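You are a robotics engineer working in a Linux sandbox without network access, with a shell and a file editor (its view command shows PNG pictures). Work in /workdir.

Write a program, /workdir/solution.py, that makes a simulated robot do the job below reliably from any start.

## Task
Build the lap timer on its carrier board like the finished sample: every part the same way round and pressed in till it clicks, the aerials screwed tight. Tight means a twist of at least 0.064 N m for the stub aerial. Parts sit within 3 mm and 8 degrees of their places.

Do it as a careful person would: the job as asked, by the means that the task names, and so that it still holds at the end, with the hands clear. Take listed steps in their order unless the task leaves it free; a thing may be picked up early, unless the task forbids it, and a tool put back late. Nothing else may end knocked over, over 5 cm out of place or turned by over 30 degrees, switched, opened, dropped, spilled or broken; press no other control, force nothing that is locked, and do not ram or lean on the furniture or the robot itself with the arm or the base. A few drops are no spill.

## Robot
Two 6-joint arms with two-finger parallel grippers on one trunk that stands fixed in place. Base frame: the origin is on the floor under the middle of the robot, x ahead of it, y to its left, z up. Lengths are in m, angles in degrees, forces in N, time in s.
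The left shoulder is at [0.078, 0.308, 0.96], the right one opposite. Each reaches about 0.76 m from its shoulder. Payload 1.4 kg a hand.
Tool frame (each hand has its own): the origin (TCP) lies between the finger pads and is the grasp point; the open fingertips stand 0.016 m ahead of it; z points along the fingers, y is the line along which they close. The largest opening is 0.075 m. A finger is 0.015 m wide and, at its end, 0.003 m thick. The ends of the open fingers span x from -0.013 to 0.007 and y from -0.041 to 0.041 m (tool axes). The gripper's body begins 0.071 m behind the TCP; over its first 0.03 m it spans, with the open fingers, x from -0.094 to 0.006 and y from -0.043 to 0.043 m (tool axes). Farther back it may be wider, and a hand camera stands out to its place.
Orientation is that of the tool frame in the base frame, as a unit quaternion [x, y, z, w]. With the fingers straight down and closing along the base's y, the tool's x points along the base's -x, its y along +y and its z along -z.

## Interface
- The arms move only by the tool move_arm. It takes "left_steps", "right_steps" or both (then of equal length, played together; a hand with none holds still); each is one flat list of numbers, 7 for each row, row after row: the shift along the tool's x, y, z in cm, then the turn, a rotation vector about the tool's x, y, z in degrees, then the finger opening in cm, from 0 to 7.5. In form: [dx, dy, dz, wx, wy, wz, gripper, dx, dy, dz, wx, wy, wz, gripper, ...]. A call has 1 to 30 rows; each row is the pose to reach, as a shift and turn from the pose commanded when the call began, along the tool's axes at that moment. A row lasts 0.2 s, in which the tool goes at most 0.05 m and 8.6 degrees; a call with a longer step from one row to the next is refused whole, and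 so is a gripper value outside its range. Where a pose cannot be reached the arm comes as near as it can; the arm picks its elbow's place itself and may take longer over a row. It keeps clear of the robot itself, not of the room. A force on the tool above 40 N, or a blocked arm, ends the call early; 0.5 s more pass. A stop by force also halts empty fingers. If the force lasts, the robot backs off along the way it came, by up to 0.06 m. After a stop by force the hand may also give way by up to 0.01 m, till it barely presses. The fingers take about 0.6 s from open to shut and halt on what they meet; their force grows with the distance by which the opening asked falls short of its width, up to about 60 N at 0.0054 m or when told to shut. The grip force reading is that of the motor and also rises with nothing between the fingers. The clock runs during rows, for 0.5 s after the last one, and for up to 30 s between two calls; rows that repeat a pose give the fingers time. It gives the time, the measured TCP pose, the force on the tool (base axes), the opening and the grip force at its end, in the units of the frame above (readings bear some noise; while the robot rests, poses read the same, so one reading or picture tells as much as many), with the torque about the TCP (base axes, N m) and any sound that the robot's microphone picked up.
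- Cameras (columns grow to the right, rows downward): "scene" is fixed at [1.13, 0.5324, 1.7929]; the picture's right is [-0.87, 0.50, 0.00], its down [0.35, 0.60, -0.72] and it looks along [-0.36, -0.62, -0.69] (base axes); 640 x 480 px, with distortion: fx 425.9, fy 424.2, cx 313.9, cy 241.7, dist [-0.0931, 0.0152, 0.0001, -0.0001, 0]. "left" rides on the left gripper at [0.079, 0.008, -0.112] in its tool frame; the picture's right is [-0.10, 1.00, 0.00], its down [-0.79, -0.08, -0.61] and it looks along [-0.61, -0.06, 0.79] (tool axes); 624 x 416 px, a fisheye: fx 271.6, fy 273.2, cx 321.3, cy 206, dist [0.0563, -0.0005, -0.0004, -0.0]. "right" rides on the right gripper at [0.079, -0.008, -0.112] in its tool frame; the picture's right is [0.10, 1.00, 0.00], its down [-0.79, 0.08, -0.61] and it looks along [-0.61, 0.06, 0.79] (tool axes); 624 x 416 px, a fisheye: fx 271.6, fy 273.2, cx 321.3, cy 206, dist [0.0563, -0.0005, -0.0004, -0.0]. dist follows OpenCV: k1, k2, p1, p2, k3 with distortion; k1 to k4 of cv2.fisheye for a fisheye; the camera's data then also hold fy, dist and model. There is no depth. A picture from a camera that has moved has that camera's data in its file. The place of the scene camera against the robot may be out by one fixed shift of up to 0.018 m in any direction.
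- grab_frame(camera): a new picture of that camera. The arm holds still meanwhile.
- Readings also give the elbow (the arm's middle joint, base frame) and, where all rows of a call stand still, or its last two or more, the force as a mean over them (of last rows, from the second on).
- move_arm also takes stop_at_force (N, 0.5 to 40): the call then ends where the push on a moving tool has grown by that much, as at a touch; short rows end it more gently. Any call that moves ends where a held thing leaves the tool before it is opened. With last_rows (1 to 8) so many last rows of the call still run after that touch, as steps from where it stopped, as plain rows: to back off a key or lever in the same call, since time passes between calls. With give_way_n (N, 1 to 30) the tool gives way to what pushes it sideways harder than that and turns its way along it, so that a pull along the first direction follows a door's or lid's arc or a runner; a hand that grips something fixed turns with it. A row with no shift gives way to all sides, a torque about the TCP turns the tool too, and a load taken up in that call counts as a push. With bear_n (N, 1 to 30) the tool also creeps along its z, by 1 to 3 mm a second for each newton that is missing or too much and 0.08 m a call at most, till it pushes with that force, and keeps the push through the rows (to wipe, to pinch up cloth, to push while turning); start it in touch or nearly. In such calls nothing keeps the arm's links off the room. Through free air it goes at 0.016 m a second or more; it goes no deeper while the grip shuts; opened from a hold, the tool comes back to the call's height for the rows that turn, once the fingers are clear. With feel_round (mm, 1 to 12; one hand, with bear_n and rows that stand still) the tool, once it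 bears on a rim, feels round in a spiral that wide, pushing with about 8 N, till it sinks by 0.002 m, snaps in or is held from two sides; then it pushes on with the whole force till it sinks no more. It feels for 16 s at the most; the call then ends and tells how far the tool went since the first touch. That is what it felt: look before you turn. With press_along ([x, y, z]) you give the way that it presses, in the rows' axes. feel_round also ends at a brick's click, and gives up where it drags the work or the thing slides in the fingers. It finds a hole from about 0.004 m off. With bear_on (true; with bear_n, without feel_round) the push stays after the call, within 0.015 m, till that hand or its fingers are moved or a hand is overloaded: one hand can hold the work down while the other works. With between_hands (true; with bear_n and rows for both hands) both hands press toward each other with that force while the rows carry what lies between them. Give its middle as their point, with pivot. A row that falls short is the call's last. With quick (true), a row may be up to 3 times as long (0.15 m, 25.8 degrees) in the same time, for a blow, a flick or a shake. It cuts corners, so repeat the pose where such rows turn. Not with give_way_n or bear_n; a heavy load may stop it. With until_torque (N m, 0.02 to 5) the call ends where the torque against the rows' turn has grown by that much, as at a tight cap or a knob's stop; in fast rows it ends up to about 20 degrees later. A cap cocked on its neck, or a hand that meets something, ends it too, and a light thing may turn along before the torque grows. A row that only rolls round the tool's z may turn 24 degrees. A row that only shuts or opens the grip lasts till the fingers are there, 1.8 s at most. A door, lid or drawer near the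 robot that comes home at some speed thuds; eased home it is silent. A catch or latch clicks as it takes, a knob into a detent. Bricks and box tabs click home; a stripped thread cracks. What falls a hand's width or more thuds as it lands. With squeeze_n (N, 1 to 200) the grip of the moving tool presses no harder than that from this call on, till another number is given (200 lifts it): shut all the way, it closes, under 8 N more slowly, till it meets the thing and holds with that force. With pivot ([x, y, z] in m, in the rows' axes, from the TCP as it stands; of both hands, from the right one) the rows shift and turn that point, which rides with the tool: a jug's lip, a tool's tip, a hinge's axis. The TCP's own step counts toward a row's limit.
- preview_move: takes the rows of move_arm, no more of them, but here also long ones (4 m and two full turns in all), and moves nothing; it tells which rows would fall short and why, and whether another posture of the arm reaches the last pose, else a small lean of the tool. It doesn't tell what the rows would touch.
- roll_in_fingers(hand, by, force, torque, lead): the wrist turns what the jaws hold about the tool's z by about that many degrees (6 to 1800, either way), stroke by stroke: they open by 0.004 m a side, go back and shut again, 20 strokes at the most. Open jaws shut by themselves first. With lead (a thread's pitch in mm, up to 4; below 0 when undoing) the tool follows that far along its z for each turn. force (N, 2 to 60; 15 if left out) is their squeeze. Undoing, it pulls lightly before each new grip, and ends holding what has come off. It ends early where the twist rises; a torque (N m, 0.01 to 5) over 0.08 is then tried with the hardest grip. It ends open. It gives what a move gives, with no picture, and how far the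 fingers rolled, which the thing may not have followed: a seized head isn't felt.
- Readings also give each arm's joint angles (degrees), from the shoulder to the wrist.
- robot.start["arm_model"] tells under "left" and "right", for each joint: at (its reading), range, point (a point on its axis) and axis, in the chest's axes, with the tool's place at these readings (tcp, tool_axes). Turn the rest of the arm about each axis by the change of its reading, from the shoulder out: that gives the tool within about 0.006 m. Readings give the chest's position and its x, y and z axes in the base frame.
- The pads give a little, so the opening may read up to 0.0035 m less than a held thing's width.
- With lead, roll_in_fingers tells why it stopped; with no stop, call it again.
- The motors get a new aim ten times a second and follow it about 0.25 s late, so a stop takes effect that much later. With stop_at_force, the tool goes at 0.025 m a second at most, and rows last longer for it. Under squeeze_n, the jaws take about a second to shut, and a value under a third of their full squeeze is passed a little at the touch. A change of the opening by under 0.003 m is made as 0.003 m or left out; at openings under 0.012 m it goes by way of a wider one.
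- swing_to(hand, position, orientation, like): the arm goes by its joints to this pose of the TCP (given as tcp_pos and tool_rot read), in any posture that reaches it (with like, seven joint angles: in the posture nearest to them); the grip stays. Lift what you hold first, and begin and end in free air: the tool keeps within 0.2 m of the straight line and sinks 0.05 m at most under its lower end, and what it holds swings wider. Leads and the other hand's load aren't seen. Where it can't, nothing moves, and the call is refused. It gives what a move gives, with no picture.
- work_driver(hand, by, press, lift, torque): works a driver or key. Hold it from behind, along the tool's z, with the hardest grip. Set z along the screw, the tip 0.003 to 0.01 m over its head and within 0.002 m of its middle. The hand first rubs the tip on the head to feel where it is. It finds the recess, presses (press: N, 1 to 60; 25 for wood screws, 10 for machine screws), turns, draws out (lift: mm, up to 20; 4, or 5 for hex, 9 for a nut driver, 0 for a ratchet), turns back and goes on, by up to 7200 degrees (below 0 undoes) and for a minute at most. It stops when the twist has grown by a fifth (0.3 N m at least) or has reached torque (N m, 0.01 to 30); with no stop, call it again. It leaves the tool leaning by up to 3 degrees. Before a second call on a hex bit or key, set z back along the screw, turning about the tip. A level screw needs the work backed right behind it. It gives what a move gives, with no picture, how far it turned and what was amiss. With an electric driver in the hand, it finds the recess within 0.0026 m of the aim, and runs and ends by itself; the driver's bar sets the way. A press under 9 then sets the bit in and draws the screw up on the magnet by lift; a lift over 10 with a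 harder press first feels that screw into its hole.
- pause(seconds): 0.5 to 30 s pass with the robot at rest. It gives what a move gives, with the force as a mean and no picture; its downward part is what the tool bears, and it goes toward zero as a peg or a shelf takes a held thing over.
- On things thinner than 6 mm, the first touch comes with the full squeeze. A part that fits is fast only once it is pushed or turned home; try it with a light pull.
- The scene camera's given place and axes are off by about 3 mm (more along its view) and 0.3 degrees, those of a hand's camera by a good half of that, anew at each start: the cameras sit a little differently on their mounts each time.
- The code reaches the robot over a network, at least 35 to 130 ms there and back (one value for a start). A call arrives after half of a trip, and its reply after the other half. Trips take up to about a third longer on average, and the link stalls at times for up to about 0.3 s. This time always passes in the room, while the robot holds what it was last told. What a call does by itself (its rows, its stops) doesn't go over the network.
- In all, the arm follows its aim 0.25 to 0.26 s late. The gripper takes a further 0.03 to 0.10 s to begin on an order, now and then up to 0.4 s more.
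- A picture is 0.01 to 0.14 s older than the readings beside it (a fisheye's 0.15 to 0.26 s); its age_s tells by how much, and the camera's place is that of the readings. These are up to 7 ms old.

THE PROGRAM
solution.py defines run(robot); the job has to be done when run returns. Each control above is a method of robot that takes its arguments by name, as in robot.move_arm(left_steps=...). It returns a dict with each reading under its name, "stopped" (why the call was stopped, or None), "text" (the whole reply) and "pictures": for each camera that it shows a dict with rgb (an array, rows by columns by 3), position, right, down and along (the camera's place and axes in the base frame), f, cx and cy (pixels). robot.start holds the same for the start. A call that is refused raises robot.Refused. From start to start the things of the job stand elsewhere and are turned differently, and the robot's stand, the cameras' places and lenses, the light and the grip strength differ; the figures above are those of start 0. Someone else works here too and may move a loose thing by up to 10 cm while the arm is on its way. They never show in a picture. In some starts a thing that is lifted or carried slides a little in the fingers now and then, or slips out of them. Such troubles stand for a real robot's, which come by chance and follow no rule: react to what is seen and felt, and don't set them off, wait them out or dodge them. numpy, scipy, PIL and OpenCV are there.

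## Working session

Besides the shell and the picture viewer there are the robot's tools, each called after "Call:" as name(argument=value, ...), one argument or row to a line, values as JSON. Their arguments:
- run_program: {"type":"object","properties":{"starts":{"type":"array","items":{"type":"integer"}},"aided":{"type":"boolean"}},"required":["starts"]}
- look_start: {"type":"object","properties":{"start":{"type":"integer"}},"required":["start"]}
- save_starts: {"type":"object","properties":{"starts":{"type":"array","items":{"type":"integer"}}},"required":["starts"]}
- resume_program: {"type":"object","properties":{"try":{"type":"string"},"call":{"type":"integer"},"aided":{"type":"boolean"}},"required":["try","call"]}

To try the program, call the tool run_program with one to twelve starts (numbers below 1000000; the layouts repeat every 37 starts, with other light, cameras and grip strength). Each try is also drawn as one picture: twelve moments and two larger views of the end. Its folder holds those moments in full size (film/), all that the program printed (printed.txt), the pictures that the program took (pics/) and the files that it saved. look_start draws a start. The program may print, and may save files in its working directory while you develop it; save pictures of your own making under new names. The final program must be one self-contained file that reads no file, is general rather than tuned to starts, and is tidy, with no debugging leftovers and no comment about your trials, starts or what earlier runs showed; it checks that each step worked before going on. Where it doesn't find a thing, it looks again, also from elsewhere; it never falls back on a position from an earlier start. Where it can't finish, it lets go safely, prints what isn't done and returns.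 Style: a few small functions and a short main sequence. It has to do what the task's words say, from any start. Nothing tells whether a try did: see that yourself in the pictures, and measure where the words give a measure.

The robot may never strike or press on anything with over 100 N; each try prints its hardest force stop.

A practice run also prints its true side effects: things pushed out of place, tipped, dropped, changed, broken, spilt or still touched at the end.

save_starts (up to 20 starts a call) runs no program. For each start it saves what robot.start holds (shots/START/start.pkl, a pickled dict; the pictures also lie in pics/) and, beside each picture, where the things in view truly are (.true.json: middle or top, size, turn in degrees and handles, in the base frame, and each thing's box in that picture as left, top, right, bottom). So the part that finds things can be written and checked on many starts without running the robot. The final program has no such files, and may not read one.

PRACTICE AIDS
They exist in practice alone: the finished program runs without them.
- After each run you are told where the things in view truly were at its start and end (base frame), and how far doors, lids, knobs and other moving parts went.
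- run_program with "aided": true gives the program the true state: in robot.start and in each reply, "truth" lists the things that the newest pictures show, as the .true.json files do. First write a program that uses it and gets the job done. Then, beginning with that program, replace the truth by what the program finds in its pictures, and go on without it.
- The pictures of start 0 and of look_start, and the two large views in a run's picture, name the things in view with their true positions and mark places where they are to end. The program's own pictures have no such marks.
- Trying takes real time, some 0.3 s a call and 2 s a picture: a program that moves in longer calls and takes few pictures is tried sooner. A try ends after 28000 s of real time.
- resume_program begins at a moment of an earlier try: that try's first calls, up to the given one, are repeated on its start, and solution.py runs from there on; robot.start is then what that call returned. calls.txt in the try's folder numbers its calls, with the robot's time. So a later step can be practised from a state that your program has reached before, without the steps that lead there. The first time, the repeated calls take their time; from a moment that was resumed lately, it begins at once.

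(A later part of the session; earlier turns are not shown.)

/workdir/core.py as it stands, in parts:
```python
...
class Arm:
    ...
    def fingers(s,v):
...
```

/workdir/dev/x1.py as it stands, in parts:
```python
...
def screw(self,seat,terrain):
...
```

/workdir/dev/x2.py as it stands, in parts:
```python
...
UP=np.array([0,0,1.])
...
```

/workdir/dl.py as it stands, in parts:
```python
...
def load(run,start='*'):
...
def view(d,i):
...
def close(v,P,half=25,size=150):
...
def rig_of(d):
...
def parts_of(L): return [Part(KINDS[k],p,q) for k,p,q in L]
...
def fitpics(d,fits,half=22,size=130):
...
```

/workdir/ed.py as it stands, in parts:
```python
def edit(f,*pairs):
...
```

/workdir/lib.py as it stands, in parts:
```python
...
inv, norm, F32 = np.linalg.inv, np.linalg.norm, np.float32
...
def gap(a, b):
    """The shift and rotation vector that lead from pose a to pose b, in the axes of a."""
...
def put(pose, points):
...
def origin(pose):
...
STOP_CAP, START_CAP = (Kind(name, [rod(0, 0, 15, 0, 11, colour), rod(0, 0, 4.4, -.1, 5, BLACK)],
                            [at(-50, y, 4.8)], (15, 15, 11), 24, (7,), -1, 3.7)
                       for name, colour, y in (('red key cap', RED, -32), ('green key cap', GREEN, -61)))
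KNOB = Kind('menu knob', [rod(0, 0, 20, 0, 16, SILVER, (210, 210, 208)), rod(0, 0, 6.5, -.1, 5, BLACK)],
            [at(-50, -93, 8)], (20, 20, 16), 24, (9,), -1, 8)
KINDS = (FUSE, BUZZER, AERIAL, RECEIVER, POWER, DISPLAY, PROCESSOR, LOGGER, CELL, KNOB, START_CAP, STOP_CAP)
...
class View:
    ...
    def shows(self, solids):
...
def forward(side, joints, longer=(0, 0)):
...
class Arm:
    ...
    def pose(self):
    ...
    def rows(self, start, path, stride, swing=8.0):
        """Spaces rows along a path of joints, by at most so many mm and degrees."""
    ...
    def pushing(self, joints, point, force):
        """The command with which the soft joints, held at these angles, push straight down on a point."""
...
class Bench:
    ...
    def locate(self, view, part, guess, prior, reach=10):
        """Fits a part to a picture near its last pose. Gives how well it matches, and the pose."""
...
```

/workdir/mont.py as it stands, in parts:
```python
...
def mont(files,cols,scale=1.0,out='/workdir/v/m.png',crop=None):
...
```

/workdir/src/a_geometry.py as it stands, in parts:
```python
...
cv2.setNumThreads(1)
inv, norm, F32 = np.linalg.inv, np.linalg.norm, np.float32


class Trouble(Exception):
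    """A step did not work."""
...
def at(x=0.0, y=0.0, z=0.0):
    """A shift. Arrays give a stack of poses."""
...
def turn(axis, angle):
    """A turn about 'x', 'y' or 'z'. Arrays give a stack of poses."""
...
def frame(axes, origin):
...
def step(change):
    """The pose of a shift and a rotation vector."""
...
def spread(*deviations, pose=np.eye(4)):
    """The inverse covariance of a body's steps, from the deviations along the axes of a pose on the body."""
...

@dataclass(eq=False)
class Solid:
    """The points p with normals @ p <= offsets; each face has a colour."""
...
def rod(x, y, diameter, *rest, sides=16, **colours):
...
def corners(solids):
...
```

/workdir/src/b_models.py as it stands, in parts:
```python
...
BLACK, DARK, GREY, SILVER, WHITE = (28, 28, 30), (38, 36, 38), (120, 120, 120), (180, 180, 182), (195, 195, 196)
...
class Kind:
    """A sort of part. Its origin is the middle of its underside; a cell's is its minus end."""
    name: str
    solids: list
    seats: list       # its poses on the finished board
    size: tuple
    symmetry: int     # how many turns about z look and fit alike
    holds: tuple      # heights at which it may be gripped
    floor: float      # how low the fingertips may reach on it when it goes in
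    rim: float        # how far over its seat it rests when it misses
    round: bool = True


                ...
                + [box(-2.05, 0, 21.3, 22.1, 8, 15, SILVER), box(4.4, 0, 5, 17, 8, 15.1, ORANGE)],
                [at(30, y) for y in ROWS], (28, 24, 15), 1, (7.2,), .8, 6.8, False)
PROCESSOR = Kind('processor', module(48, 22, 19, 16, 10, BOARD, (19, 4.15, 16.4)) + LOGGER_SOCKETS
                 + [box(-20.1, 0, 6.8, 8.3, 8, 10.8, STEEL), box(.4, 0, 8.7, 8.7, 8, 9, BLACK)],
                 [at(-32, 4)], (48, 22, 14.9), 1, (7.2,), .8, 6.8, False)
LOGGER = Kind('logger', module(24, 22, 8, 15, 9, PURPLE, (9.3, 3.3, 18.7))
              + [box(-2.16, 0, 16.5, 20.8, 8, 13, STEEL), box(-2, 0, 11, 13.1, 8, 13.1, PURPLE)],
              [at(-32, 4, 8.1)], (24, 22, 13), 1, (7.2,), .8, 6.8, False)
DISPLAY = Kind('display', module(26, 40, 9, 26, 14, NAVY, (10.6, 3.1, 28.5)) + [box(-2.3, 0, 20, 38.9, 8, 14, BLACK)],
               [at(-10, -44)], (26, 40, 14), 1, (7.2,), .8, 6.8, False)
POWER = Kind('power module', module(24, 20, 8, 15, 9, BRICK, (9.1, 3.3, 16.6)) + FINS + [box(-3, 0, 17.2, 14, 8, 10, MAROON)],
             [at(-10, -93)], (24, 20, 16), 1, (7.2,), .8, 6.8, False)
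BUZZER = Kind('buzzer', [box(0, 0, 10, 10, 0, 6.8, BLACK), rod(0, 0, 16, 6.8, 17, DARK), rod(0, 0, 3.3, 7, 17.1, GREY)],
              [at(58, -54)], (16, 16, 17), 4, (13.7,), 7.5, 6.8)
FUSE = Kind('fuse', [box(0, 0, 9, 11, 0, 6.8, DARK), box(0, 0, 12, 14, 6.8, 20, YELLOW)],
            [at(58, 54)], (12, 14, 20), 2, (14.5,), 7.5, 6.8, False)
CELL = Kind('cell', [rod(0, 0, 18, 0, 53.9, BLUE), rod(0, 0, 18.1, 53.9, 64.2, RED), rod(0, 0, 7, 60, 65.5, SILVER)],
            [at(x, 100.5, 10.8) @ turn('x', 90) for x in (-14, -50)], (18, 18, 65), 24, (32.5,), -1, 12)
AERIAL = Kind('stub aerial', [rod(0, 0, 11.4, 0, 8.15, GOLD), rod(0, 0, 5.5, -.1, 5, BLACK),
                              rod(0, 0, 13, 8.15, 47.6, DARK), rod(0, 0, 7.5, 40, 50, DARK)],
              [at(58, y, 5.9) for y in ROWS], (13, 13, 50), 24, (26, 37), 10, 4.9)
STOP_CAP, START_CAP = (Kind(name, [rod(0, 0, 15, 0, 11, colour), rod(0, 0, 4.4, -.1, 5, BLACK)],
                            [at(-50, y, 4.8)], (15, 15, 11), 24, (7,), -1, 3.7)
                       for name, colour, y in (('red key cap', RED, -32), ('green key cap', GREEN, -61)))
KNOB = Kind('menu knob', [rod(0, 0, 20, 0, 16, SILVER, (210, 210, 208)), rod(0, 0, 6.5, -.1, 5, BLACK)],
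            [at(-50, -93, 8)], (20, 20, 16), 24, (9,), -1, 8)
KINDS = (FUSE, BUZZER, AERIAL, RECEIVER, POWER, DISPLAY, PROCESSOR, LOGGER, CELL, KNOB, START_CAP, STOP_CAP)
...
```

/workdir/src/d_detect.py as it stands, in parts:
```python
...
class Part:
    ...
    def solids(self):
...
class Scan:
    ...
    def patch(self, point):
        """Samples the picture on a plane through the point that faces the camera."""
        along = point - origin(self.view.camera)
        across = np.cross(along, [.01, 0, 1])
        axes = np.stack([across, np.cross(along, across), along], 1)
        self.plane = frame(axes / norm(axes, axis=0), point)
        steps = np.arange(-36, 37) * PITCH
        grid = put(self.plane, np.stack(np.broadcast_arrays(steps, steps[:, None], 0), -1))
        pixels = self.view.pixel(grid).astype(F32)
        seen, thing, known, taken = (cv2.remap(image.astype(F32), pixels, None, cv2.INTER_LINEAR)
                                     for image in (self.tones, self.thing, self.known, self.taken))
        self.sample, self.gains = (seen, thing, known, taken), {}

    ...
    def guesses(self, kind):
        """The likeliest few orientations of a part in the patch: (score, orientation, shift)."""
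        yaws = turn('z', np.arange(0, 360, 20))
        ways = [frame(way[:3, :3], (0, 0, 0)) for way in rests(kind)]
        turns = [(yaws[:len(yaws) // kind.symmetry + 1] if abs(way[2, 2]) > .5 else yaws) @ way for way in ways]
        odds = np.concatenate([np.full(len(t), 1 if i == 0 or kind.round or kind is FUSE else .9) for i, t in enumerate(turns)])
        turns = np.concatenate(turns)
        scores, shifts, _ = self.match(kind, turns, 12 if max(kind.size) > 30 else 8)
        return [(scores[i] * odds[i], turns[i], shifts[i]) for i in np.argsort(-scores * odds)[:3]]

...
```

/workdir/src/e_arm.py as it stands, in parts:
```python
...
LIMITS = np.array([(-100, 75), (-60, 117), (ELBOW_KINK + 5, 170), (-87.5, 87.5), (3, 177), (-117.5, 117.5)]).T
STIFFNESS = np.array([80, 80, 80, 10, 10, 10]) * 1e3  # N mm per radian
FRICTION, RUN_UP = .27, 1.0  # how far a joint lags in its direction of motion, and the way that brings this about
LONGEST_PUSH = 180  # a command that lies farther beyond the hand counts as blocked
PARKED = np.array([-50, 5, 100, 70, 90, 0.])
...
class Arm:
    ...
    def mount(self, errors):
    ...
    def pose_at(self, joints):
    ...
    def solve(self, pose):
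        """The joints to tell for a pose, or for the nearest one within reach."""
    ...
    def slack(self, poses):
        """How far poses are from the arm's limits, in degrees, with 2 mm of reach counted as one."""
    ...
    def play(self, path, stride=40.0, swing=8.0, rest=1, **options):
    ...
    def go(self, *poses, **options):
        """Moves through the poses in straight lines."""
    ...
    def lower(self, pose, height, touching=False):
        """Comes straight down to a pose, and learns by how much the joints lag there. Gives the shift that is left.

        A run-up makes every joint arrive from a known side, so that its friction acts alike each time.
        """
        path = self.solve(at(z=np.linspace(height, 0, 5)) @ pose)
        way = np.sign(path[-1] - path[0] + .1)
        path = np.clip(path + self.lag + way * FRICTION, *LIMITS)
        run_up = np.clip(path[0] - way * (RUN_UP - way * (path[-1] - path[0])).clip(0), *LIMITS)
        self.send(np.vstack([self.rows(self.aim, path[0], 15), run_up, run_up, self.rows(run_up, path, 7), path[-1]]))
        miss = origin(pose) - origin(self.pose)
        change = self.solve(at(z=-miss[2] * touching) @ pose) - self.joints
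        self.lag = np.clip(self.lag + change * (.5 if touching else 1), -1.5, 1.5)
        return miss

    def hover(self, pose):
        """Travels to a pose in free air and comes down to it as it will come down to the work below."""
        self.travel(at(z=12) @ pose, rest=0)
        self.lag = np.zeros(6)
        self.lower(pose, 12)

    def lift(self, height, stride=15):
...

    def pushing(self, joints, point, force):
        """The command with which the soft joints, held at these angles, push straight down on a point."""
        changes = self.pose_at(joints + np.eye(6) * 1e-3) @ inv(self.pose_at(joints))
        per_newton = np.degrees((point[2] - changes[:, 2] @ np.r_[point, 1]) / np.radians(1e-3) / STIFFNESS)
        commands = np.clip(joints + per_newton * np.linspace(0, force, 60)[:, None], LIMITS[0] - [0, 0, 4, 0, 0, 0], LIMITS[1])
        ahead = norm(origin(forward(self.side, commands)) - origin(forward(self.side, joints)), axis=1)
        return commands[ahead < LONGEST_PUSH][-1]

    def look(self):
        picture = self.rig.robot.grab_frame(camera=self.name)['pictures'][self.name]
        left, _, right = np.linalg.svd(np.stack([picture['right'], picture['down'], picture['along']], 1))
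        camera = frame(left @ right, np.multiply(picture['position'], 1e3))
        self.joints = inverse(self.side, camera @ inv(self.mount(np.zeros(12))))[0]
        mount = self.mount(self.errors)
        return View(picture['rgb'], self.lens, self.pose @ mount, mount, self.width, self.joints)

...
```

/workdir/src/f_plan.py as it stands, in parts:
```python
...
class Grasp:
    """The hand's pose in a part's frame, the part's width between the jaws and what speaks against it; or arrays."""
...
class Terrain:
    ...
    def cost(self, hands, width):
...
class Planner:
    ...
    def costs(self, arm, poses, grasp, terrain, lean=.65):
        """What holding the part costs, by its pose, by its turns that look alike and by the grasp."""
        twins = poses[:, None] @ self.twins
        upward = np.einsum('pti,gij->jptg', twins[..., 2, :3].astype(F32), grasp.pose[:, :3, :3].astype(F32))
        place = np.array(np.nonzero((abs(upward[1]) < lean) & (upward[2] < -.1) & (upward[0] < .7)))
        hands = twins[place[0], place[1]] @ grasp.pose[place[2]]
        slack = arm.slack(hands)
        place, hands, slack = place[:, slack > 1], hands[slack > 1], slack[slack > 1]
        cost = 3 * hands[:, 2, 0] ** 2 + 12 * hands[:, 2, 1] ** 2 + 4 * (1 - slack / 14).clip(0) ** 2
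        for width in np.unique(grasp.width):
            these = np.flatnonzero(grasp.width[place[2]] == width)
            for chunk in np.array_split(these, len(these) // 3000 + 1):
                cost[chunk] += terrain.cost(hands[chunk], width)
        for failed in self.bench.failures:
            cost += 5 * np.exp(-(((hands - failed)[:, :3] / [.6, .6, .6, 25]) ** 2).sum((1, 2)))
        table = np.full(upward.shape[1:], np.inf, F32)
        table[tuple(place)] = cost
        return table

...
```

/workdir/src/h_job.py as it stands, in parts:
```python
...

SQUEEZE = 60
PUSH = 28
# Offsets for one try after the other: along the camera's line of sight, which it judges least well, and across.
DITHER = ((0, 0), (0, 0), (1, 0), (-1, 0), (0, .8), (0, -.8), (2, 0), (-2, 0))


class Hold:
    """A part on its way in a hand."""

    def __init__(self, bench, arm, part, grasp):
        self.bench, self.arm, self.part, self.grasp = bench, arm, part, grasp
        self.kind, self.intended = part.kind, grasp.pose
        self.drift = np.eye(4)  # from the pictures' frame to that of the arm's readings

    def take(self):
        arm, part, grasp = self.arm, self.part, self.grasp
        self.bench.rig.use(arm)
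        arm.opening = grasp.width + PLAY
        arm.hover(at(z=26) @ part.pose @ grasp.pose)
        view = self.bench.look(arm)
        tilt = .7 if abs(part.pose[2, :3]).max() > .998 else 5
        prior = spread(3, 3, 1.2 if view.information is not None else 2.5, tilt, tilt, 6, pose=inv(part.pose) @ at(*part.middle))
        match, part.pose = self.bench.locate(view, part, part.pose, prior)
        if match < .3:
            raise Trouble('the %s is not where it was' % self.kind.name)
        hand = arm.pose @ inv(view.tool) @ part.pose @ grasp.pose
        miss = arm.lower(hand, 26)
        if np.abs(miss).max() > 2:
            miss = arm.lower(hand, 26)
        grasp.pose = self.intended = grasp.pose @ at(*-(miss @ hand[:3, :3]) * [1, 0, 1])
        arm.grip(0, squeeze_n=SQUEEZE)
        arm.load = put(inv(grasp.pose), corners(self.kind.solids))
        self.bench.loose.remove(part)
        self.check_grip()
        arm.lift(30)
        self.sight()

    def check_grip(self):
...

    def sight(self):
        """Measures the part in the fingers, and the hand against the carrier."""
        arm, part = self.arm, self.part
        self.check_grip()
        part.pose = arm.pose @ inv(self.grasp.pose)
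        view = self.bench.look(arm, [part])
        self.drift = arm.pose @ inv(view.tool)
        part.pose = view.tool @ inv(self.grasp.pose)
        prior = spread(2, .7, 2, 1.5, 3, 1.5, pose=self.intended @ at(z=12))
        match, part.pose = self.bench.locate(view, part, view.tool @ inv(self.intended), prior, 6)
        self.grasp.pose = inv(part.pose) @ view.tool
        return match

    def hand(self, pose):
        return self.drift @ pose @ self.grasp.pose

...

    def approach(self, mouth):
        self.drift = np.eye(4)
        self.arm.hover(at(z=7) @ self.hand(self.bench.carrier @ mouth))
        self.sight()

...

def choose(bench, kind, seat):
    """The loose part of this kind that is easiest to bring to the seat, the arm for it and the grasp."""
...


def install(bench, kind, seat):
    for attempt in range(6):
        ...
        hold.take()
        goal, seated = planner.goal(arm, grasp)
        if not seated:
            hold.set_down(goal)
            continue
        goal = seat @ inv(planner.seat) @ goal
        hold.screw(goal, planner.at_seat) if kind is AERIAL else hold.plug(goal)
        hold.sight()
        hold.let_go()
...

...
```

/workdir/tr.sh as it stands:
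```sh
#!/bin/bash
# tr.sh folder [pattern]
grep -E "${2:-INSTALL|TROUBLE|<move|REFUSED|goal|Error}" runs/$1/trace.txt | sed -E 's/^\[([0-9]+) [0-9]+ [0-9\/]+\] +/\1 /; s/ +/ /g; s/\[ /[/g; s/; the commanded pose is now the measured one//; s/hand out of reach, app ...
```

View /workdir/v/m.png

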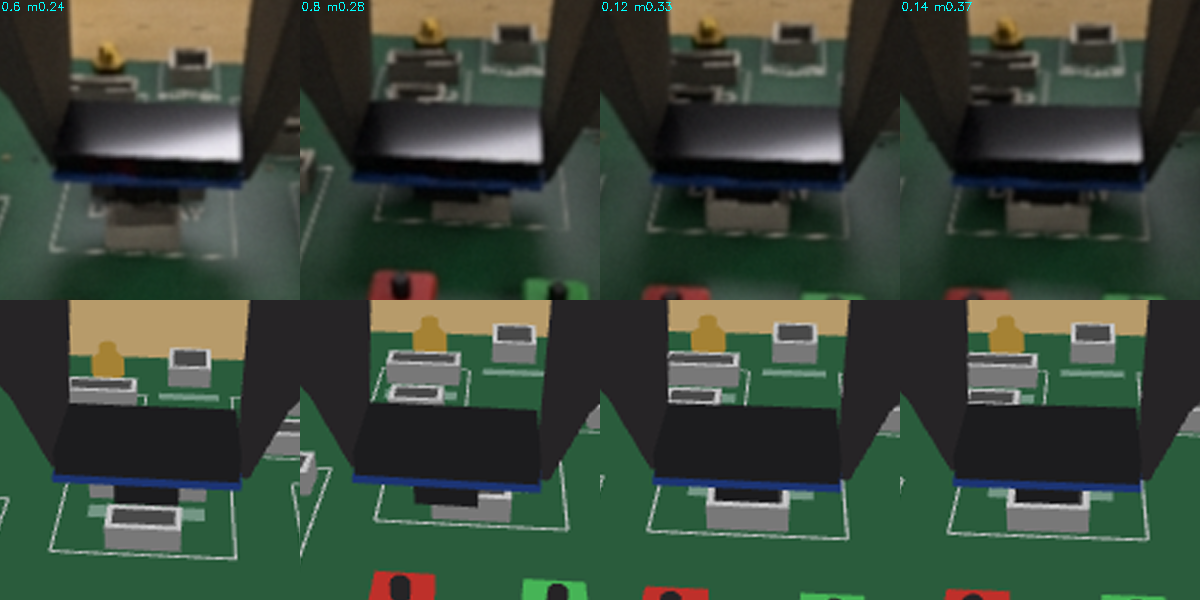

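```bash
cd /workdir && export OMP_NUM_THREADS=1 OPENBLAS_NUM_THREADS=1 && python - <<'E'
from dl import *
import re
for st in (0,3,4,7,10):
    d=load(23,st);rig=rig_of(d);L=open(d['folder']+'/trace.txt').read().split('\n');seen=set()
    for i,l in enumerate(L):
        if 'pressed' in l:
            n=int(l[1:].split()[0]);vi=max(j for j,v in enumerate(d['views']) if v['n']<n);v=d['views'][vi];f=[f for f in d['fits'] if f['view']==vi][0]
            arm=[a for a in rig.arms if a.name==v['arm']][0];q=v['joints'];k=KINDS[f['kind']]
            blocked='blocked' in L[i-1]
            if (k.name,blocked) in seen: continue
            seen.add((k.name,blocked))
            pt=put(f['pose'],[0,0,k.size[2]/2]);c=arm.pushing(q,pt,28);one=arm.pushing(q,pt,1)
            g=gap(forward(arm.side,q),forward(arm.side,c))
            print(st,k.name[:8],'blocked' if blocked else 'ok     ',re.findall(r'row \d+',L[i-1]),len(arm.rows(q,c,16,5)),'F%.0f'%((c-q)[1]/(one-q)[1]),'dist %.0f rot %.0f'%(norm(g[:3]),norm(g[3:])),'dq',(c-q).round(0),'q',q.round(0),l[l.index('pressed'):][:60])
E
```

```text
0 power mo ok      [] 8 F28 dist 124 rot 17 dq [-0. 10.  5.  2. -0.  0.] q [23. 64. 46. 56. 95. 25.] pressed 'snap' [ -3.3  -2.1 -13.7] F [-0.2  0.  23. ]
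0 display ok      [] 10 F28 dist 153 rot 24 dq [ 0. 10.  6.  8. -2. -0.] q [ 30.  59.  58.  43. 100.  30.] pressed '' [-11.7  -5.7 -18. ] F [-2.1 -0.5 22.8]
0 logger ok      [] 10 F28 dist 153 rot 24 dq [-0. 10.  6.  8. -2. -0.] q [ 35.  60.  54.  46. 101.  35.] pressed '' [ -9.4  -4.4 -14.9] F [-0.3 -0.6 24.4]
3 menu kno blocked ['row 14'] 12 F25 dist 177 rot 35 dq [-0.  8.  5. 21. -9.  0.] q [ 52.  41. 119. -35. 136.  24.] pressed '' [ 0.3 -2.3  0.9] F [1.  1.2 1.6]
3 green ke ok      [] 7 F28 dist 106 rot 15 dq [ 0.  9.  5.  2.  0. -0.] q [33. 50. 74. 45. 95. 34.] pressed '' [-3.1  4.  -6.7] F [-1.4  0.2 24.5]
3 red key  ok      [] 7 F28 dist 99 rot 14 dq [ 0.  9.  5. -1. -6.  0.] q [ 35.  50.  75.  54.  88. -83.] pressed '' [-4.3  1.5 -9.1] F [ 1.8 -1.  24.5]
3 buzzer blocked ['row 13'] 12 F23 dist 178 rot 29 dq [ 0. 10.  6. 14.  1.  0.] q [ 34.  63.  52.  29.  83. -12.] pressed '' [ 5.   1.3 -0.1] F [-3.3 -1.7  0. ]
4 menu kno blocked ['row 14'] 12 F24 dist 178 rot 34 dq [  0.   8.   5.  19. -10.  -0.] q [ 54.  43. 110. -24. 136.  34.] pressed '' [0.2 2.7 0.1] F [ 0.5 -2.6  0.1]
4 green ke ok      [] 8 F28 dist 115 rot 16 dq [-0.  9.  5.  0.  6.  0.] q [35. 61. 53. 67. 93. 96.] pressed '' [ -3.5   3.9 -11. ] F [ 0.4 -0.7 24.4]
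4 red key  ok      [] 7 F28 dist 111 rot 16 dq [-0.  9.  5.  1. -7.  0.] q [ 41.  55.  66.  59.  89. -92.] pressed 'snap' [-5.4  1.5 -9.5] F [ 0.7 -1.1 25.1]
4 buzzer blocked ['row 13'] 12 F28 dist 175 rot 27 dq [-0. 11.  6. 10.  1.  0.] q [ 31.  64.  48.  40.  84. -14.] pressed '' [-0.2 -0.7 -2.4] F [-6.7 -3.3  0. ]
7 power mo blocked ['row 13'] 12 F27 dist 179 rot 29 dq [ 0. 11.  6. 12. -3.  0.] q [ 28.  67.  44.  43. 102.  26.] pressed 'snap' [ 1.  -3.2 -6.6] F [ 7.1  4.9 -1.7]
7 display blocked ['row 13'] 12 F21 dist 176 rot 29 dq [ 0.  9.  5. 14. -4. -0.] q [ 34.  62.  60.  21. 110.  29.] pressed '' [ 4.6 -2.5 -2.2] F [-8.3 -5.3  1.6]
7 processo blocked ['row 13'] 12 F21 dist 177 rot 29 dq [-0.  9.  5. 14. -6.  0.] q [ 40.  64.  56.  22. 116.  32.] pressed '' [2.8 0.1 0.7] F [-2.1 -2.  -0.2]
7 logger blocked ['row 13'] 11 F28 dist 167 rot 27 dq [ 0. 11.  6. 10. -3.  0.] q [ 28.  64.  47.  46. 101.  24.] pressed '' [ 3.3 -0.   0. ] F [-9.   4.9 -0.2]
10 buzzer blocked ['row 13'] 12 F19 dist 179 rot 29 dq [ 0.  8.  5. 15.  3.  0.] q [ 18.  67.  51.  19.  71. -15.] pressed '' [2.9 0.7 0.4] F [10.3  3.9  0.1]
```

```bash
cd /workdir && export OMP_NUM_THREADS=1 OPENBLAS_NUM_THREADS=1 && python - <<'E'
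from dl import *
ims=[]
for st in (3,4):
    d=load(23,st)
    F=[f for f in d['fits'] if KINDS[f['kind']] is KNOB]
    ims+=fitpics(d,[F[0],F[1],F[-4],F[-1]] if st==3 else [F[0],F[1],F[-2],F[-1]],31,200)
mont(ims,4)
E
```

```text
(no output)
```

View /workdir/v/m.png

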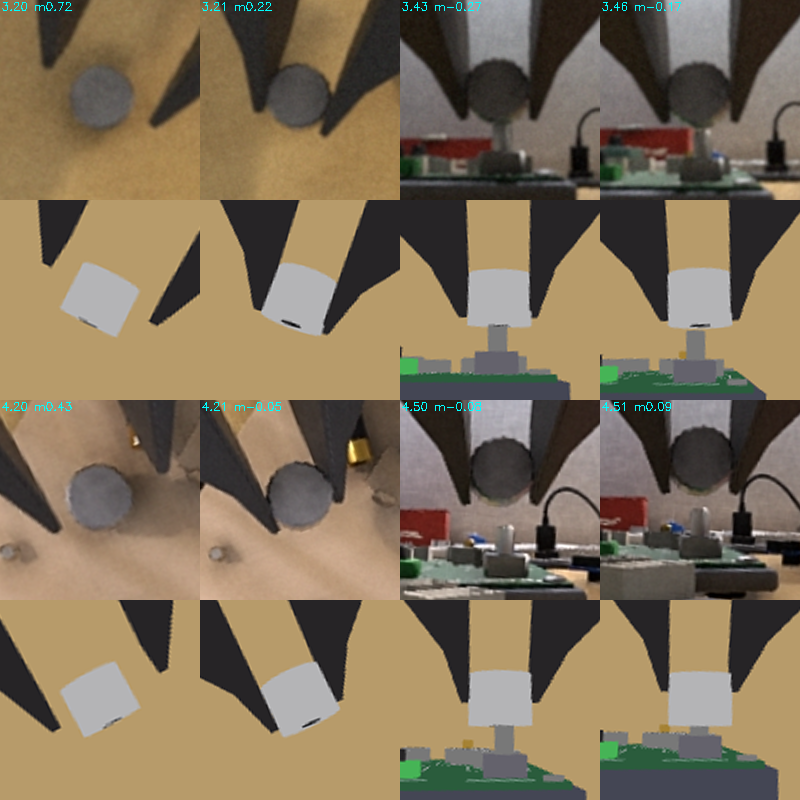

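```bash
cd /workdir && for s in 1 34; do ./tr.sh 023_start$s "goal|STROKE|TURN|  T " 150 | awk '/TURN/{printf "%s | ",$0;next}{print}' | sed -E "s/'' //; s/ carrier.*//" | cut -c1-175; done
```

```text
51 goal stage [-90.3 67.5 -5.2] p-7 y29 l-0 slack 35
65 goal SEAT [58. 27. 5.9] p46 y30 l0 slack 16
72 T ([0.56, 0.028, 0.807], -167.0, 8)
72 STROKE -120.0
74 TURN 0 120.0 lag [-0.1 -0.1 4. -0.8 0.2 -0.1] F [-8.4 1.9 2.8] Mz 0.149 w12.0 | 76 T ([0.559, 0.025, 0.804], 73.0, 7)
83 TURN 1 240.0 lag [-0.8 -0.5 2.4 -0.6 0.6 -0.2] F [-12.1 2.3 5.7] Mz 0.177 w12.2 | 85 T ([0.559, 0.027, 0.804], -45.0, 0)
92 TURN 2 360.0 lag [-0.6 -0.3 1.5 -0.9 0.7 -0.3] F [9.5 -2.7 3.7] Mz -0.036 w12.2 | 94 T ([0.559, 0.027, 0.803], -165.0, 0)
101 TURN 3 480.0 lag [-0.7 -0.6 2.2 -0.6 0.6 -0.4] F [-10.5 1.2 4. ] Mz 0.195 w12.2 | 103 T ([0.559, 0.027, 0.803], 76.0, 0)
110 TURN 4 600.0 lag [-0.1 0. 2.3 -0.6 0.5 -0.3] F [-9. 2.5 3.7] Mz 0.137 w12.2 | 112 T ([0.559, 0.027, 0.803], -43.0, 0)
119 TURN 5 720.0 lag [-0.6 -0.2 1.7 -0.6 0.4 -0.1] F [3.2 -0.9 2. ] Mz -0.027 w12.3 | 121 T ([0.558, 0.028, 0.803], -164.0, 0)
128 TURN 6 840.0 lag [0.2 -0.8 2.7 -0.9 0.3 -0.1] F [-10.6 3.8 4. ] Mz 0.160 w12.2 | 130 T ([0.558, 0.028, 0.803], 77.0, 0)
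137 TURN 7 960.0 lag [-0.2 -0.2 2.3 -0.7 0.2 -0.3] F [-8.3 1.3 4.8] Mz 0.107 w12.2 | 139 T ([0.558, 0.028, 0.802], -43.0, 0)
146 TURN 8 1080.0 lag [0.4 1.1 2. -0.7 0.3 -0.1] F [9.8 -2.4 3.7] Mz -0.007 w12.2 | 148 T ([0.558, 0.028, 0.802], -162.0, 0)
155 TURN 9 1200.0 lag [-0.6 -0.3 2.4 -0.8 0.1 -0.1] F [-9.4 0.9 2.8] Mz 0.134 w12.2 | 157 T ([0.558, 0.028, 0.802], 78.0, 0)
164 TURN 10 1320.0 lag [-0.5 -0. 1.7 -0.7 0.3 -0.2] F [2.6 -1.9 4.4] Mz 0.084 w12.2 | 166 T ([0.558, 0.028, 0.802], -43.0, 0)
50 goal stage [-84.5 -364.3 0.8] p5 y-120 l0 slack 20
64 goal SEAT [58. 27. 5.9] p59 y60 l-1 slack 20
69 T ([0.659, -0.024, 0.804], -134.0, 0)
69 STROKE -80.0
71 TURN 0 80.0 lag [-1.6 1.4 1.7 -0.4 0. -0.2] F [-9.3 -8.1 3.8] Mz 0.232 w11.8 | 73 T ([0.659, -0.024, 0.804], 145.0, 0)
80 TURN 1 160.0 lag [-1.3 1.7 1. -0.3 -0. -0. ] F [-12.2 -8.5 4.5] Mz 0.224 w11.9 | 82 T ([0.659, -0.024, 0.804], 64.0, 0)
89 TURN 2 240.0 lag [-1. 1.9 1.1 -0.6 0. -0. ] F [-7.3 -7. 3.3] Mz 0.225 w12.0 | 91 T ([0.659, -0.024, 0.803], -13.0, 0)
98 TURN 3 320.0 lag [-1.3 2. 0.9 -0.3 0.1 0.1] F [-10.3 -8.8 2.5] Mz 0.254 w12.2 | 100 T ([0.659, -0.024, 0.803], -93.0, 0)
107 TURN 4 400.0 lag [-1. 1.6 1.3 -0.2 -0.1 -0.1] F [-10.2 -8.3 2.7] Mz 0.207 w12.2 | 109 T ([0.659, -0.024, 0.803], -172.0, 0)
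116 TURN 5 480.0 lag [-0.9 1.2 1.1 -0.3 0.1 -0.1] F [-7.5 -5.6 2.6] Mz 0.190 w12.2 | 118 T ([0.659, -0.024, 0.803], 112.0, 0)
125 TURN 6 560.0 lag [-1. 1.5 1.1 -0.4 0. -0.1] F [-9. -7.3 2.9] Mz 0.211 w12.0 | 127 T ([0.659, -0.024, 0.803], 31.0, 0)
134 TURN 7 640.0 lag [-1.4 1.5 0.7 -0.3 -0.2 -0.3] F [0.8 0.2 1. ] Mz 0.085 w12.2 | 136 T ([0.659, -0.024, 0.803], -47.0, 0)
143 TURN 8 720.0 lag [-1.3 1.5 1.1 -0.3 -0.2 0.1] F [-10.2 -8.8 2.5] Mz 0.213 w12.0 | 145 T ([0.659, -0.024, 0.803], -126.0, 0)
152 TURN 9 800.0 lag [-1.1 0.3 0.1 -0.2 -0. -0.4] F [10.7 5.2 1.2] Mz -0.027 w12.0 | 154 T ([0.659, -0.024, 0.802], 154.0, 0)
161 TURN 10 880.0 lag [-1.4 1.1 0.8 -0.5 -0.2 -0.2] F [-11.2 -8.3 3.7] Mz 0.260 w12.2 | 163 T ([0.659, -0.024, 0.802], 77.0, 0)
170 TURN 11 960.0 lag [-1.1 1.3 1.2 -0.3 -0.1 -0.4] F [-8.3 -7.1 3.3] Mz 0.219 w12.2 | 172 T ([0.659, -0.024, 0.802], -3.0, 0)
179 TURN 12 1040.0 lag [-1.4 1.5 1.2 -0.1 -0. -0.2] F [-8.9 -7.3 3.7] Mz 0.177 w12.2 | 181 T ([0.659, -0.024, 0.802], -83.0, 0)
188 TURN 13 1120.0 lag [-1.1 1.3 1.4 -0.2 -0.3 -0.3] F [-12.8 -10.8 3.6] Mz 0.251 w12.2 | 190 T ([0.659, -0.024, 0.802], -158.0, 0)
197 TURN 14 1200.0 lag [-2.2 2.1 1.2 -0.3 0. -0. ] F [-9.6 -8.8 3.4] Mz 0.211 w12.0 | 199 T ([0.659, -0.024, 0.802], 121.0, 0)
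206 TURN 15 1280.0 lag [-1.7 1.7 1.2 -0.4 -0.1 0. ] F [-10.8 -8.6 3.5] Mz 0.169 w12.2 | 208 T ([0.659, -0.023, 0.801], 43.0, 0)
215 TURN 16 1360.0 lag [-1.8 1.7 0.5 -0.2 -0.2 0.1] F [10.8 8. 1.9] Mz -0.056 w11.8 | 217 T ([0.659, -0.023, 0.801], -36.0, 0)
```

```bash
cd /workdir && export OMP_NUM_THREADS=1 OPENBLAS_NUM_THREADS=1 && python - <<'E'
from dl import *
ims=[]
for run,sts in ((23,(0,1,2,3,4,7,10,21,34)),(21,(14,5))):
  for st in sts:
    d=load(run,st);S=d['states'][min(d['states'])];P=parts_of(S['loose'])
    V=[view(d,i) for i in range(19)]
    row=[]
    for p in [p for p in P if p.kind in (KNOB,START_CAP,STOP_CAP)][:3]:
        c=sorted([v for v in V if v.shows(p.solids)],key=lambda v:norm(origin(v.camera)-p.middle))
        im=close(c[0],p.middle,20,100);cv2.putText(im,'%d %s %.0f'%(st,p.kind.name[:3],np.degrees(np.arccos(p.pose[2,2].clip(-1,1)))),(1,10),0,.38,(255,255,0),1);row.append(im)
        if p.kind is KNOB: print(st,im[40:50,45:55].mean((0,1))[::-1].round(),im[58:64,45:55].mean((0,1))[::-1].round(),'bg',np.median(im[90:],(0,1))[::-1])
    ims+=row+[np.zeros((100,100,3),np.uint8)]*(3-len(row))
mont(ims,9)
E
```

```text
0 [91. 69. 41.] [175. 146. 115.] bg [31.5 23.5 19. ]
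0 [127. 120. 119.] [126. 120. 119.] bg [147. 117.  76.]
1 [148. 153. 157.] [147. 151. 157.] bg [133.  117.5  91. ]
2 [99. 88. 77.] [100.  87.  75.] bg [164. 146. 126.]
3 [193. 156.  99.] [197. 160. 104.] bg [209. 172. 115.]
4 [124. 105.  92.] [118.  96.  78.] bg [189. 156. 127.]
7 [134. 132. 136.] [134. 131. 136.] bg [0. 0. 0.]
10 [137. 134. 140.] [83. 68. 46.] bg [120.  99.  68.]
21 [141. 138. 146.] [118.  95.  68.] bg [0. 0. 0.]
34 [180. 176. 184.] [168. 164. 171.] bg [180.  145.5  95.5]Traceback (most recent call last):
  File "<stdin>", line 5, in <module>
KeyError: 'states'
```

View /workdir/v/m.png

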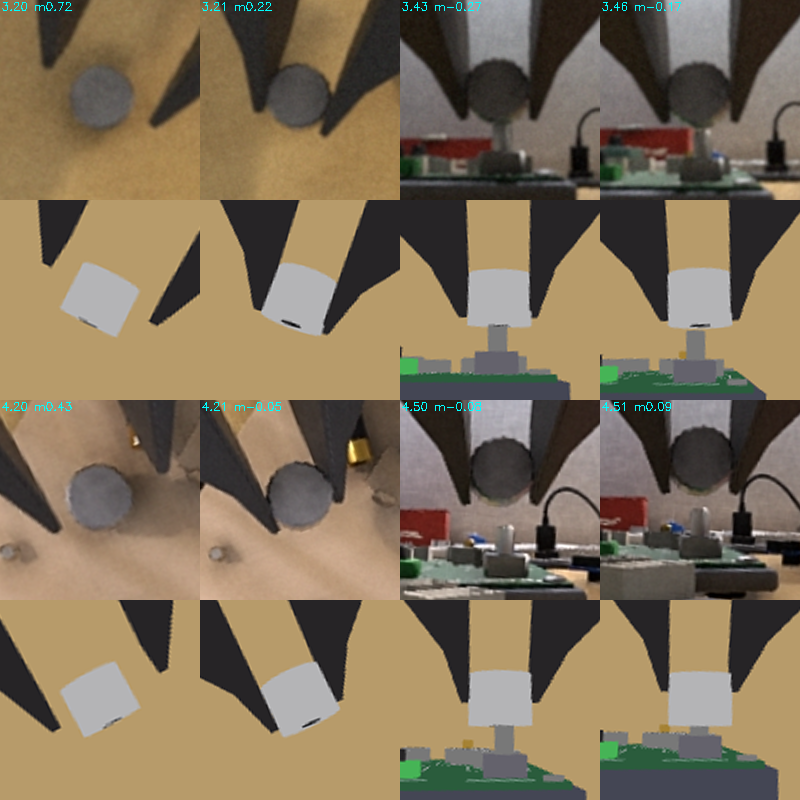

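```bash
cd /workdir && export OMP_NUM_THREADS=1 OPENBLAS_NUM_THREADS=1 && python - <<'E'
from dl import *
ims=[]
for run,sts in ((23,(0,1,2,3,4,7,10,21,34)),):
  for st in sts:
    d=load(run,st);S=d['states'][min(d['states'])];P=parts_of(S['loose'])
    V=[view(d,i) for i in range(19)]
    row=[]
    for p in [p for p in P if p.kind in (KNOB,START_CAP,STOP_CAP)][:4]:
        c=sorted([v for v in V if v.shows(p.solids)],key=lambda v:norm(origin(v.camera)-p.middle))
        im=close(c[0],p.middle,20,110);cv2.putText(im,'%d %s %.0f'%(st,p.kind.name[:3],np.degrees(np.arccos(p.pose[2,2].clip(-1,1)))),(1,10),0,.38,(255,255,0),1);row.append(im)
    ims+=row
mont(ims,9)
E
```

```text
(no output)
```

View /workdir/v/m.png

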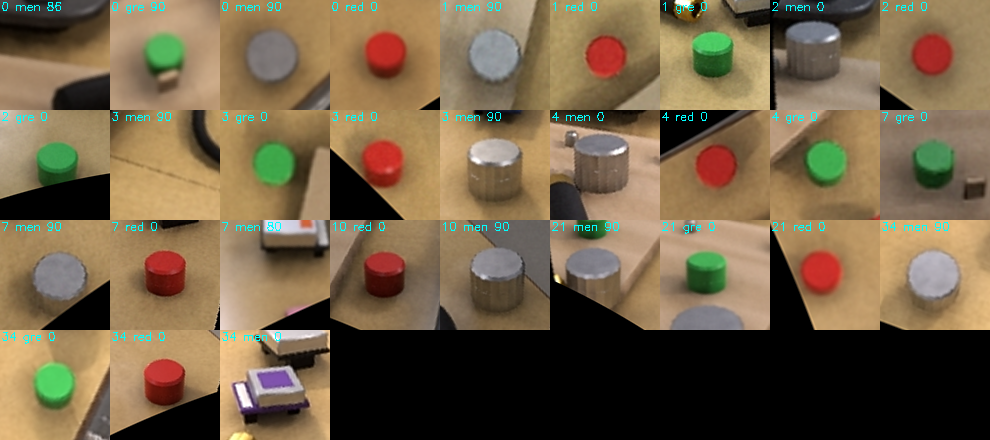

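```bash
cd /workdir && export OMP_NUM_THREADS=1 OPENBLAS_NUM_THREADS=1 && python - <<'E'
from ed import edit
edit('src/a_geometry.py',
"inv, norm, F32 = np.linalg.inv, np.linalg.norm, np.float32\n","inv, norm, F32 = np.linalg.inv, np.linalg.norm, np.float32\nUP = np.array([0, 0, 1.0])\n",
"@dataclass(eq=False)\nclass Solid:",'''def facing(eye, point):
    """The pose at a point whose z runs along the line of sight and whose x is level."""
    along = point - origin(eye)
    across = np.cross(along, [.01, 0, 1])
    axes = np.stack([across, np.cross(along, across), along], 1)
    return frame(axes / norm(axes, axis=0), point)


@dataclass(eq=False)
class Solid:''')
edit('src/d_detect.py',
("        along = point - origin(self.view.camera)\n        across","        steps = np.arange(-36"),"        self.plane = facing(self.view.camera, point)\n",
"1 if i == 0 or kind.round or kind is FUSE else .9","1 if i == 0 or kind is FUSE else .87")
edit('src/b_models.py',
"rod(0, 0, 20, 0, 16, SILVER, (210, 210, 208))","rod(0, 0, 20, 0, 16, (165, 152, 140), (152, 150, 154))",
"    round: bool = True\n","    lean: tuple       # how far it is tipped along x and y to hook an edge into its socket; below 0 if it has the hole\n    round: bool = True\n",
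"(28, 24, 15), 1, (7.2,), .8, 6.8, False)","(28, 24, 15), 1, (7.2,), .8, 6.8, (8, 4), False)",
"(48, 22, 14.9), 1, (7.2,), .8, 6.8, False)","(48, 22, 14.9), 1, (7.2,), .8, 6.8, (7, 4), False)",
"(24, 22, 13), 1, (7.2,), .8, 6.8, False)","(24, 22, 13), 1, (7.2,), .8, 6.8, (8, 4), False)",
"(26, 40, 14), 1, (7.2,), .8, 6.8, False)","(26, 40, 14), 1, (7.2,), .8, 6.8, (8, 4), False)",
"(24, 20, 16), 1, (7.2,), .8, 6.8, False)","(24, 20, 16), 1, (7.2,), .8, 6.8, (8, 4), False)",
"4, (13.7,), 7.5, 6.8)","4, (13.7,), 7.5, 6.8, (6, 6))",
"2, (14.5,), 7.5, 6.8, False)","2, (14.5,), 7.5, 6.8, (6, 6), False)",
"24, (32.5,), -1, 12)","24, (32.5,), -1, 12, (0, 0))",
"24, (26, 37), 10, 4.9)","24, (26, 37), 10, 4.9, (-4, -4))",
"24, (7,), -1, 3.7)","24, (7,), -1, 3.7, (-5, -5))",
"24, (9,), -1, 8)","24, (9,), -1, 8, (-5, -5))")
edit('src/e_arm.py',
"LONGEST_PUSH = 180  # a command that lies farther beyond the hand counts as blocked","LONGEST_PUSH = 150  # a command that lies farther beyond the hand may count as blocked",
("        miss = origin(pose) - origin(self.pose)\n        change","    def hover"),'''        if not touching:
            self.lag = np.clip(self.lag + self.solve(pose) - self.joints, -1.5, 1.5)
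        return origin(pose) - origin(self.pose)

''',
("    def pushing(","    def look(self):"),'''    def pushing(self, pose, point, force, longest=LONGEST_PUSH):
        """The command with which the soft joints, held in a pose, push on a point with a force."""
        joints = self.solve(pose)
        changes = self.pose_at(joints + np.eye(6) * 1e-3) @ inv(self.pose_at(joints))
        torques = (changes[:, :3] @ np.r_[point, 1] - point) @ force / np.radians(1e-3)
        commands = np.clip(joints + np.degrees(torques / STIFFNESS) * np.linspace(0, 1, 60)[:, None],
                           LIMITS[0] - [0, 0, 4, 0, 0, 0], LIMITS[1])
        ahead = norm(origin(forward(self.side, commands)) - origin(forward(self.side, joints)), axis=1)
        return commands[ahead < longest][-1]

''')
edit('src/f_plan.py',
"cost = 3 * hands[:, 2, 0] ** 2 + 12 * hands[:, 2, 1] ** 2 + 4 * (1 - slack / 14).clip(0) ** 2",
"pitched, leant = hands[:, 2, 0] ** 2, hands[:, 2, 1] ** 2\n        cost = 3 * pitched + 20 * (pitched - .6).clip(0) + 12 * leant + 4 * (1 - slack / 14).clip(0) ** 2")
edit('src/h_job.py',
("SQUEEZE = 60","class Hold"),'''SQUEEZE = 60
TOUCH, BEAR, DRAG, PUSH = 2.5, 6, 4.2, 30  # N: to rest a part on its socket, to keep it down, to slide it, to press it in
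SHORT = 2.5  # how far short of its socket a part is set down before it is slid there
DITHER = (0, 0, 2, -2, 0, 4, -4, 0)  # try by try along the line of sight, which the camera judges least well


''',
"        arm.lift(30)\n        self.sight()","        arm.lift(30)\n        self.sight(depth_trust=.5)",
("    def sight(self):","    def hand("),'''    def sight(self, resting=None, depth_trust=.15):
        """Measures the hand against the carrier and the part in the fingers.

        A picture tells little of the part's distance; the height of the pose in which it is resting tells more.
        """
        arm, part = self.arm, self.part
        self.check_grip()
        part.pose = arm.pose @ inv(self.grasp.pose)
        view = self.bench.look(arm, [part])
        part.pose = expected = view.tool @ inv(self.grasp.pose)
        match, seen = self.bench.locate(view, part, expected, spread(2, .7, 2, 1, 3, 1, pose=self.grasp.pose @ at(z=12)), 6)
        axes = facing(view.camera, part.middle)
        change = gap(axes, seen @ inv(expected) @ axes)
        change *= np.where(abs(change) > 5, 1, [1, 1, depth_trust, .5, .5, .5])
        if resting is None:
            self.drift = arm.pose @ inv(view.tool)
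        elif view.information is not None:
            too_low = resting[2, 3] - (axes @ step(change) @ inv(axes) @ expected)[2, 3]
            change[2] += too_low * (abs(too_low) < 4) * axes[2, 2] / (axes[2, 2] ** 2 + .06)
        part.pose = axes @ step(change) @ inv(axes) @ expected
        self.grasp.pose = inv(part.pose) @ view.tool
        return match

''',
("    def approach(","def choose("),'''    def pushing(self, pose, force, **limit):
        return self.arm.pushing(self.hand(pose), origin(self.drift @ pose), force, **limit)

    def tipped(self, mouth, ways, shift=0, share=1.0, twist=0.0):
        """The part's pose near the socket's mouth with the edge that leads along two level ways dipped to the rim."""
        tilt = np.cross(UP, self.kind.lean @ ways) * share
        attitude = step(np.r_[0, 0, 0, tilt]) @ turn('z', twist) @ frame(mouth[:3, :3], (0, 0, 0))
        foot = corners(self.kind.solids[:2])
        dip = put(attitude, foot[foot[:, 2] < .1] * (.3 if min(self.kind.lean) < 0 else 1))[:, 2].min()
        return self.bench.carrier @ at(*origin(mouth) + shift - UP * dip) @ attitude

    def ways_in(self, mouth, sight, terrain):
        """The pairs of ways along which the part can be slid into its socket, the best first."""
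        ways = [np.array([sight, sight]) * s for s in (1, -1)]
        if min(self.kind.lean) > 0:
            ways = [mouth[:3, :2].T * [[a], [b]] for a in (1, -1) for b in (1, -1)]
        hands = np.array([self.tipped(mouth, way, -SHORT * way.sum(0)) @ self.grasp.pose for way in ways])
        costs = terrain.cost(hands, self.grasp.width).clip(0, 60) + (8 - self.arm.slack(hands)).clip(0) ** 2
        return [ways[i] for i in np.argsort(costs) if costs[i] < costs.min() + 8]

    def rest_on(self, pose):
        self.arm.lower(self.hand(pose), 8, True)
        self.arm.play(self.pushing(pose, -TOUCH * UP), 4)

    def ease_off(self, height):
        self.arm.play(self.arm.joints, 10, rest=0)
        self.arm.go(at(z=height) @ self.arm.pose, stride=6, rest=0)

    def hook(self, mouth, ways, sight, dither):
        """Gauges the part on the socket's rim, sets a tipped edge into the socket, slides it to the walls and rights it."""
        across = np.cross(UP, sight)
        beside = self.tipped(mouth, ways, across * SHORT * np.sign(across @ ways.sum(0) + .01))
        self.arm.hover(at(z=5) @ self.hand(beside))
        self.sight()
        self.rest_on(beside)
        self.sight(beside)
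        self.ease_off(6)
        aim, short = sight * dither, ways * SHORT / norm(ways.sum(0), np.inf) ** (min(self.kind.lean) < 0)
        self.arm.lower(self.hand(self.tipped(mouth, ways, aim - short.sum(0))), 8, True)
        moves = [(aim - short.sum(0), 1, 0, 0 * UP), (aim - short[1], 1, 0, ways[0]), (aim, 1, 0, ways[1] + .35 * np.cross(ways[1], np.cross(*ways)))]
        moves += [(aim, share, twist, ways.sum(0) * share / 4) for share, twist in ((.7, 0), (.35, 0), (0, 1.5), (0, -1.5), (0, 0))]
        self.arm.play([self.pushing(self.tipped(mouth, ways, shift, share, twist), DRAG * way - BEAR * UP)
                       for shift, share, twist, way in moves], 5, 2, rest=0)

    def push(self, seat):
        """Presses the part down and eases off. Tells whether it clicked."""
        pose = self.bench.carrier @ seat
        heard = self.arm.play(self.pushing(pose, -PUSH * UP), 14, 5, rest=2)
        clicked = 'snap' in heard or 'click' in heard
        self.arm.play(self.arm.solve(self.hand(at(z=0 if clicked else self.kind.rim) @ pose)), 25, rest=0)
        return clicked

    def attempts(self, seat, terrain):
        """Brings the part into the mouth of its socket, each time in another way."""
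        mouth = at(z=self.kind.rim) @ seat
        sight = facing(mouth @ self.grasp.pose @ self.arm.mount(self.arm.errors), origin(mouth))[:3, 2] * [1, 1, 0]
        sight /= norm(sight)
        self.drift = np.eye(4)
        for attempt, dither in enumerate(DITHER):
            ways = self.ways_in(mouth, sight, terrain)
            self.hook(mouth, ways[attempt % len(ways)], sight, dither)
            yield attempt
            self.ease_off(10)

    def plug(self, seat, terrain):
        if not any(self.push(seat) for _ in self.attempts(seat, terrain)):
            raise Trouble('the %s did not click in' % self.kind.name)


''',
"hold.screw(goal, planner.at_seat) if kind is AERIAL else hold.plug(goal)","(hold.screw if kind is AERIAL else hold.plug)(goal, planner.at_seat)",
"        goal, seated = planner.goal(arm, grasp)\n","""        try:
            goal, seated = planner.goal(arm, grasp)
        except Trouble:
            goal, seated = planner.goal(arm, Grasp(hold.intended, grasp.width, 0))
""")
E
python - <<'E'
import numpy as np
w=np.eye(3)[:2]; print(np.cross(w[1],np.cross(*w)))
E
```

```text
[1. 0. 0.]
```

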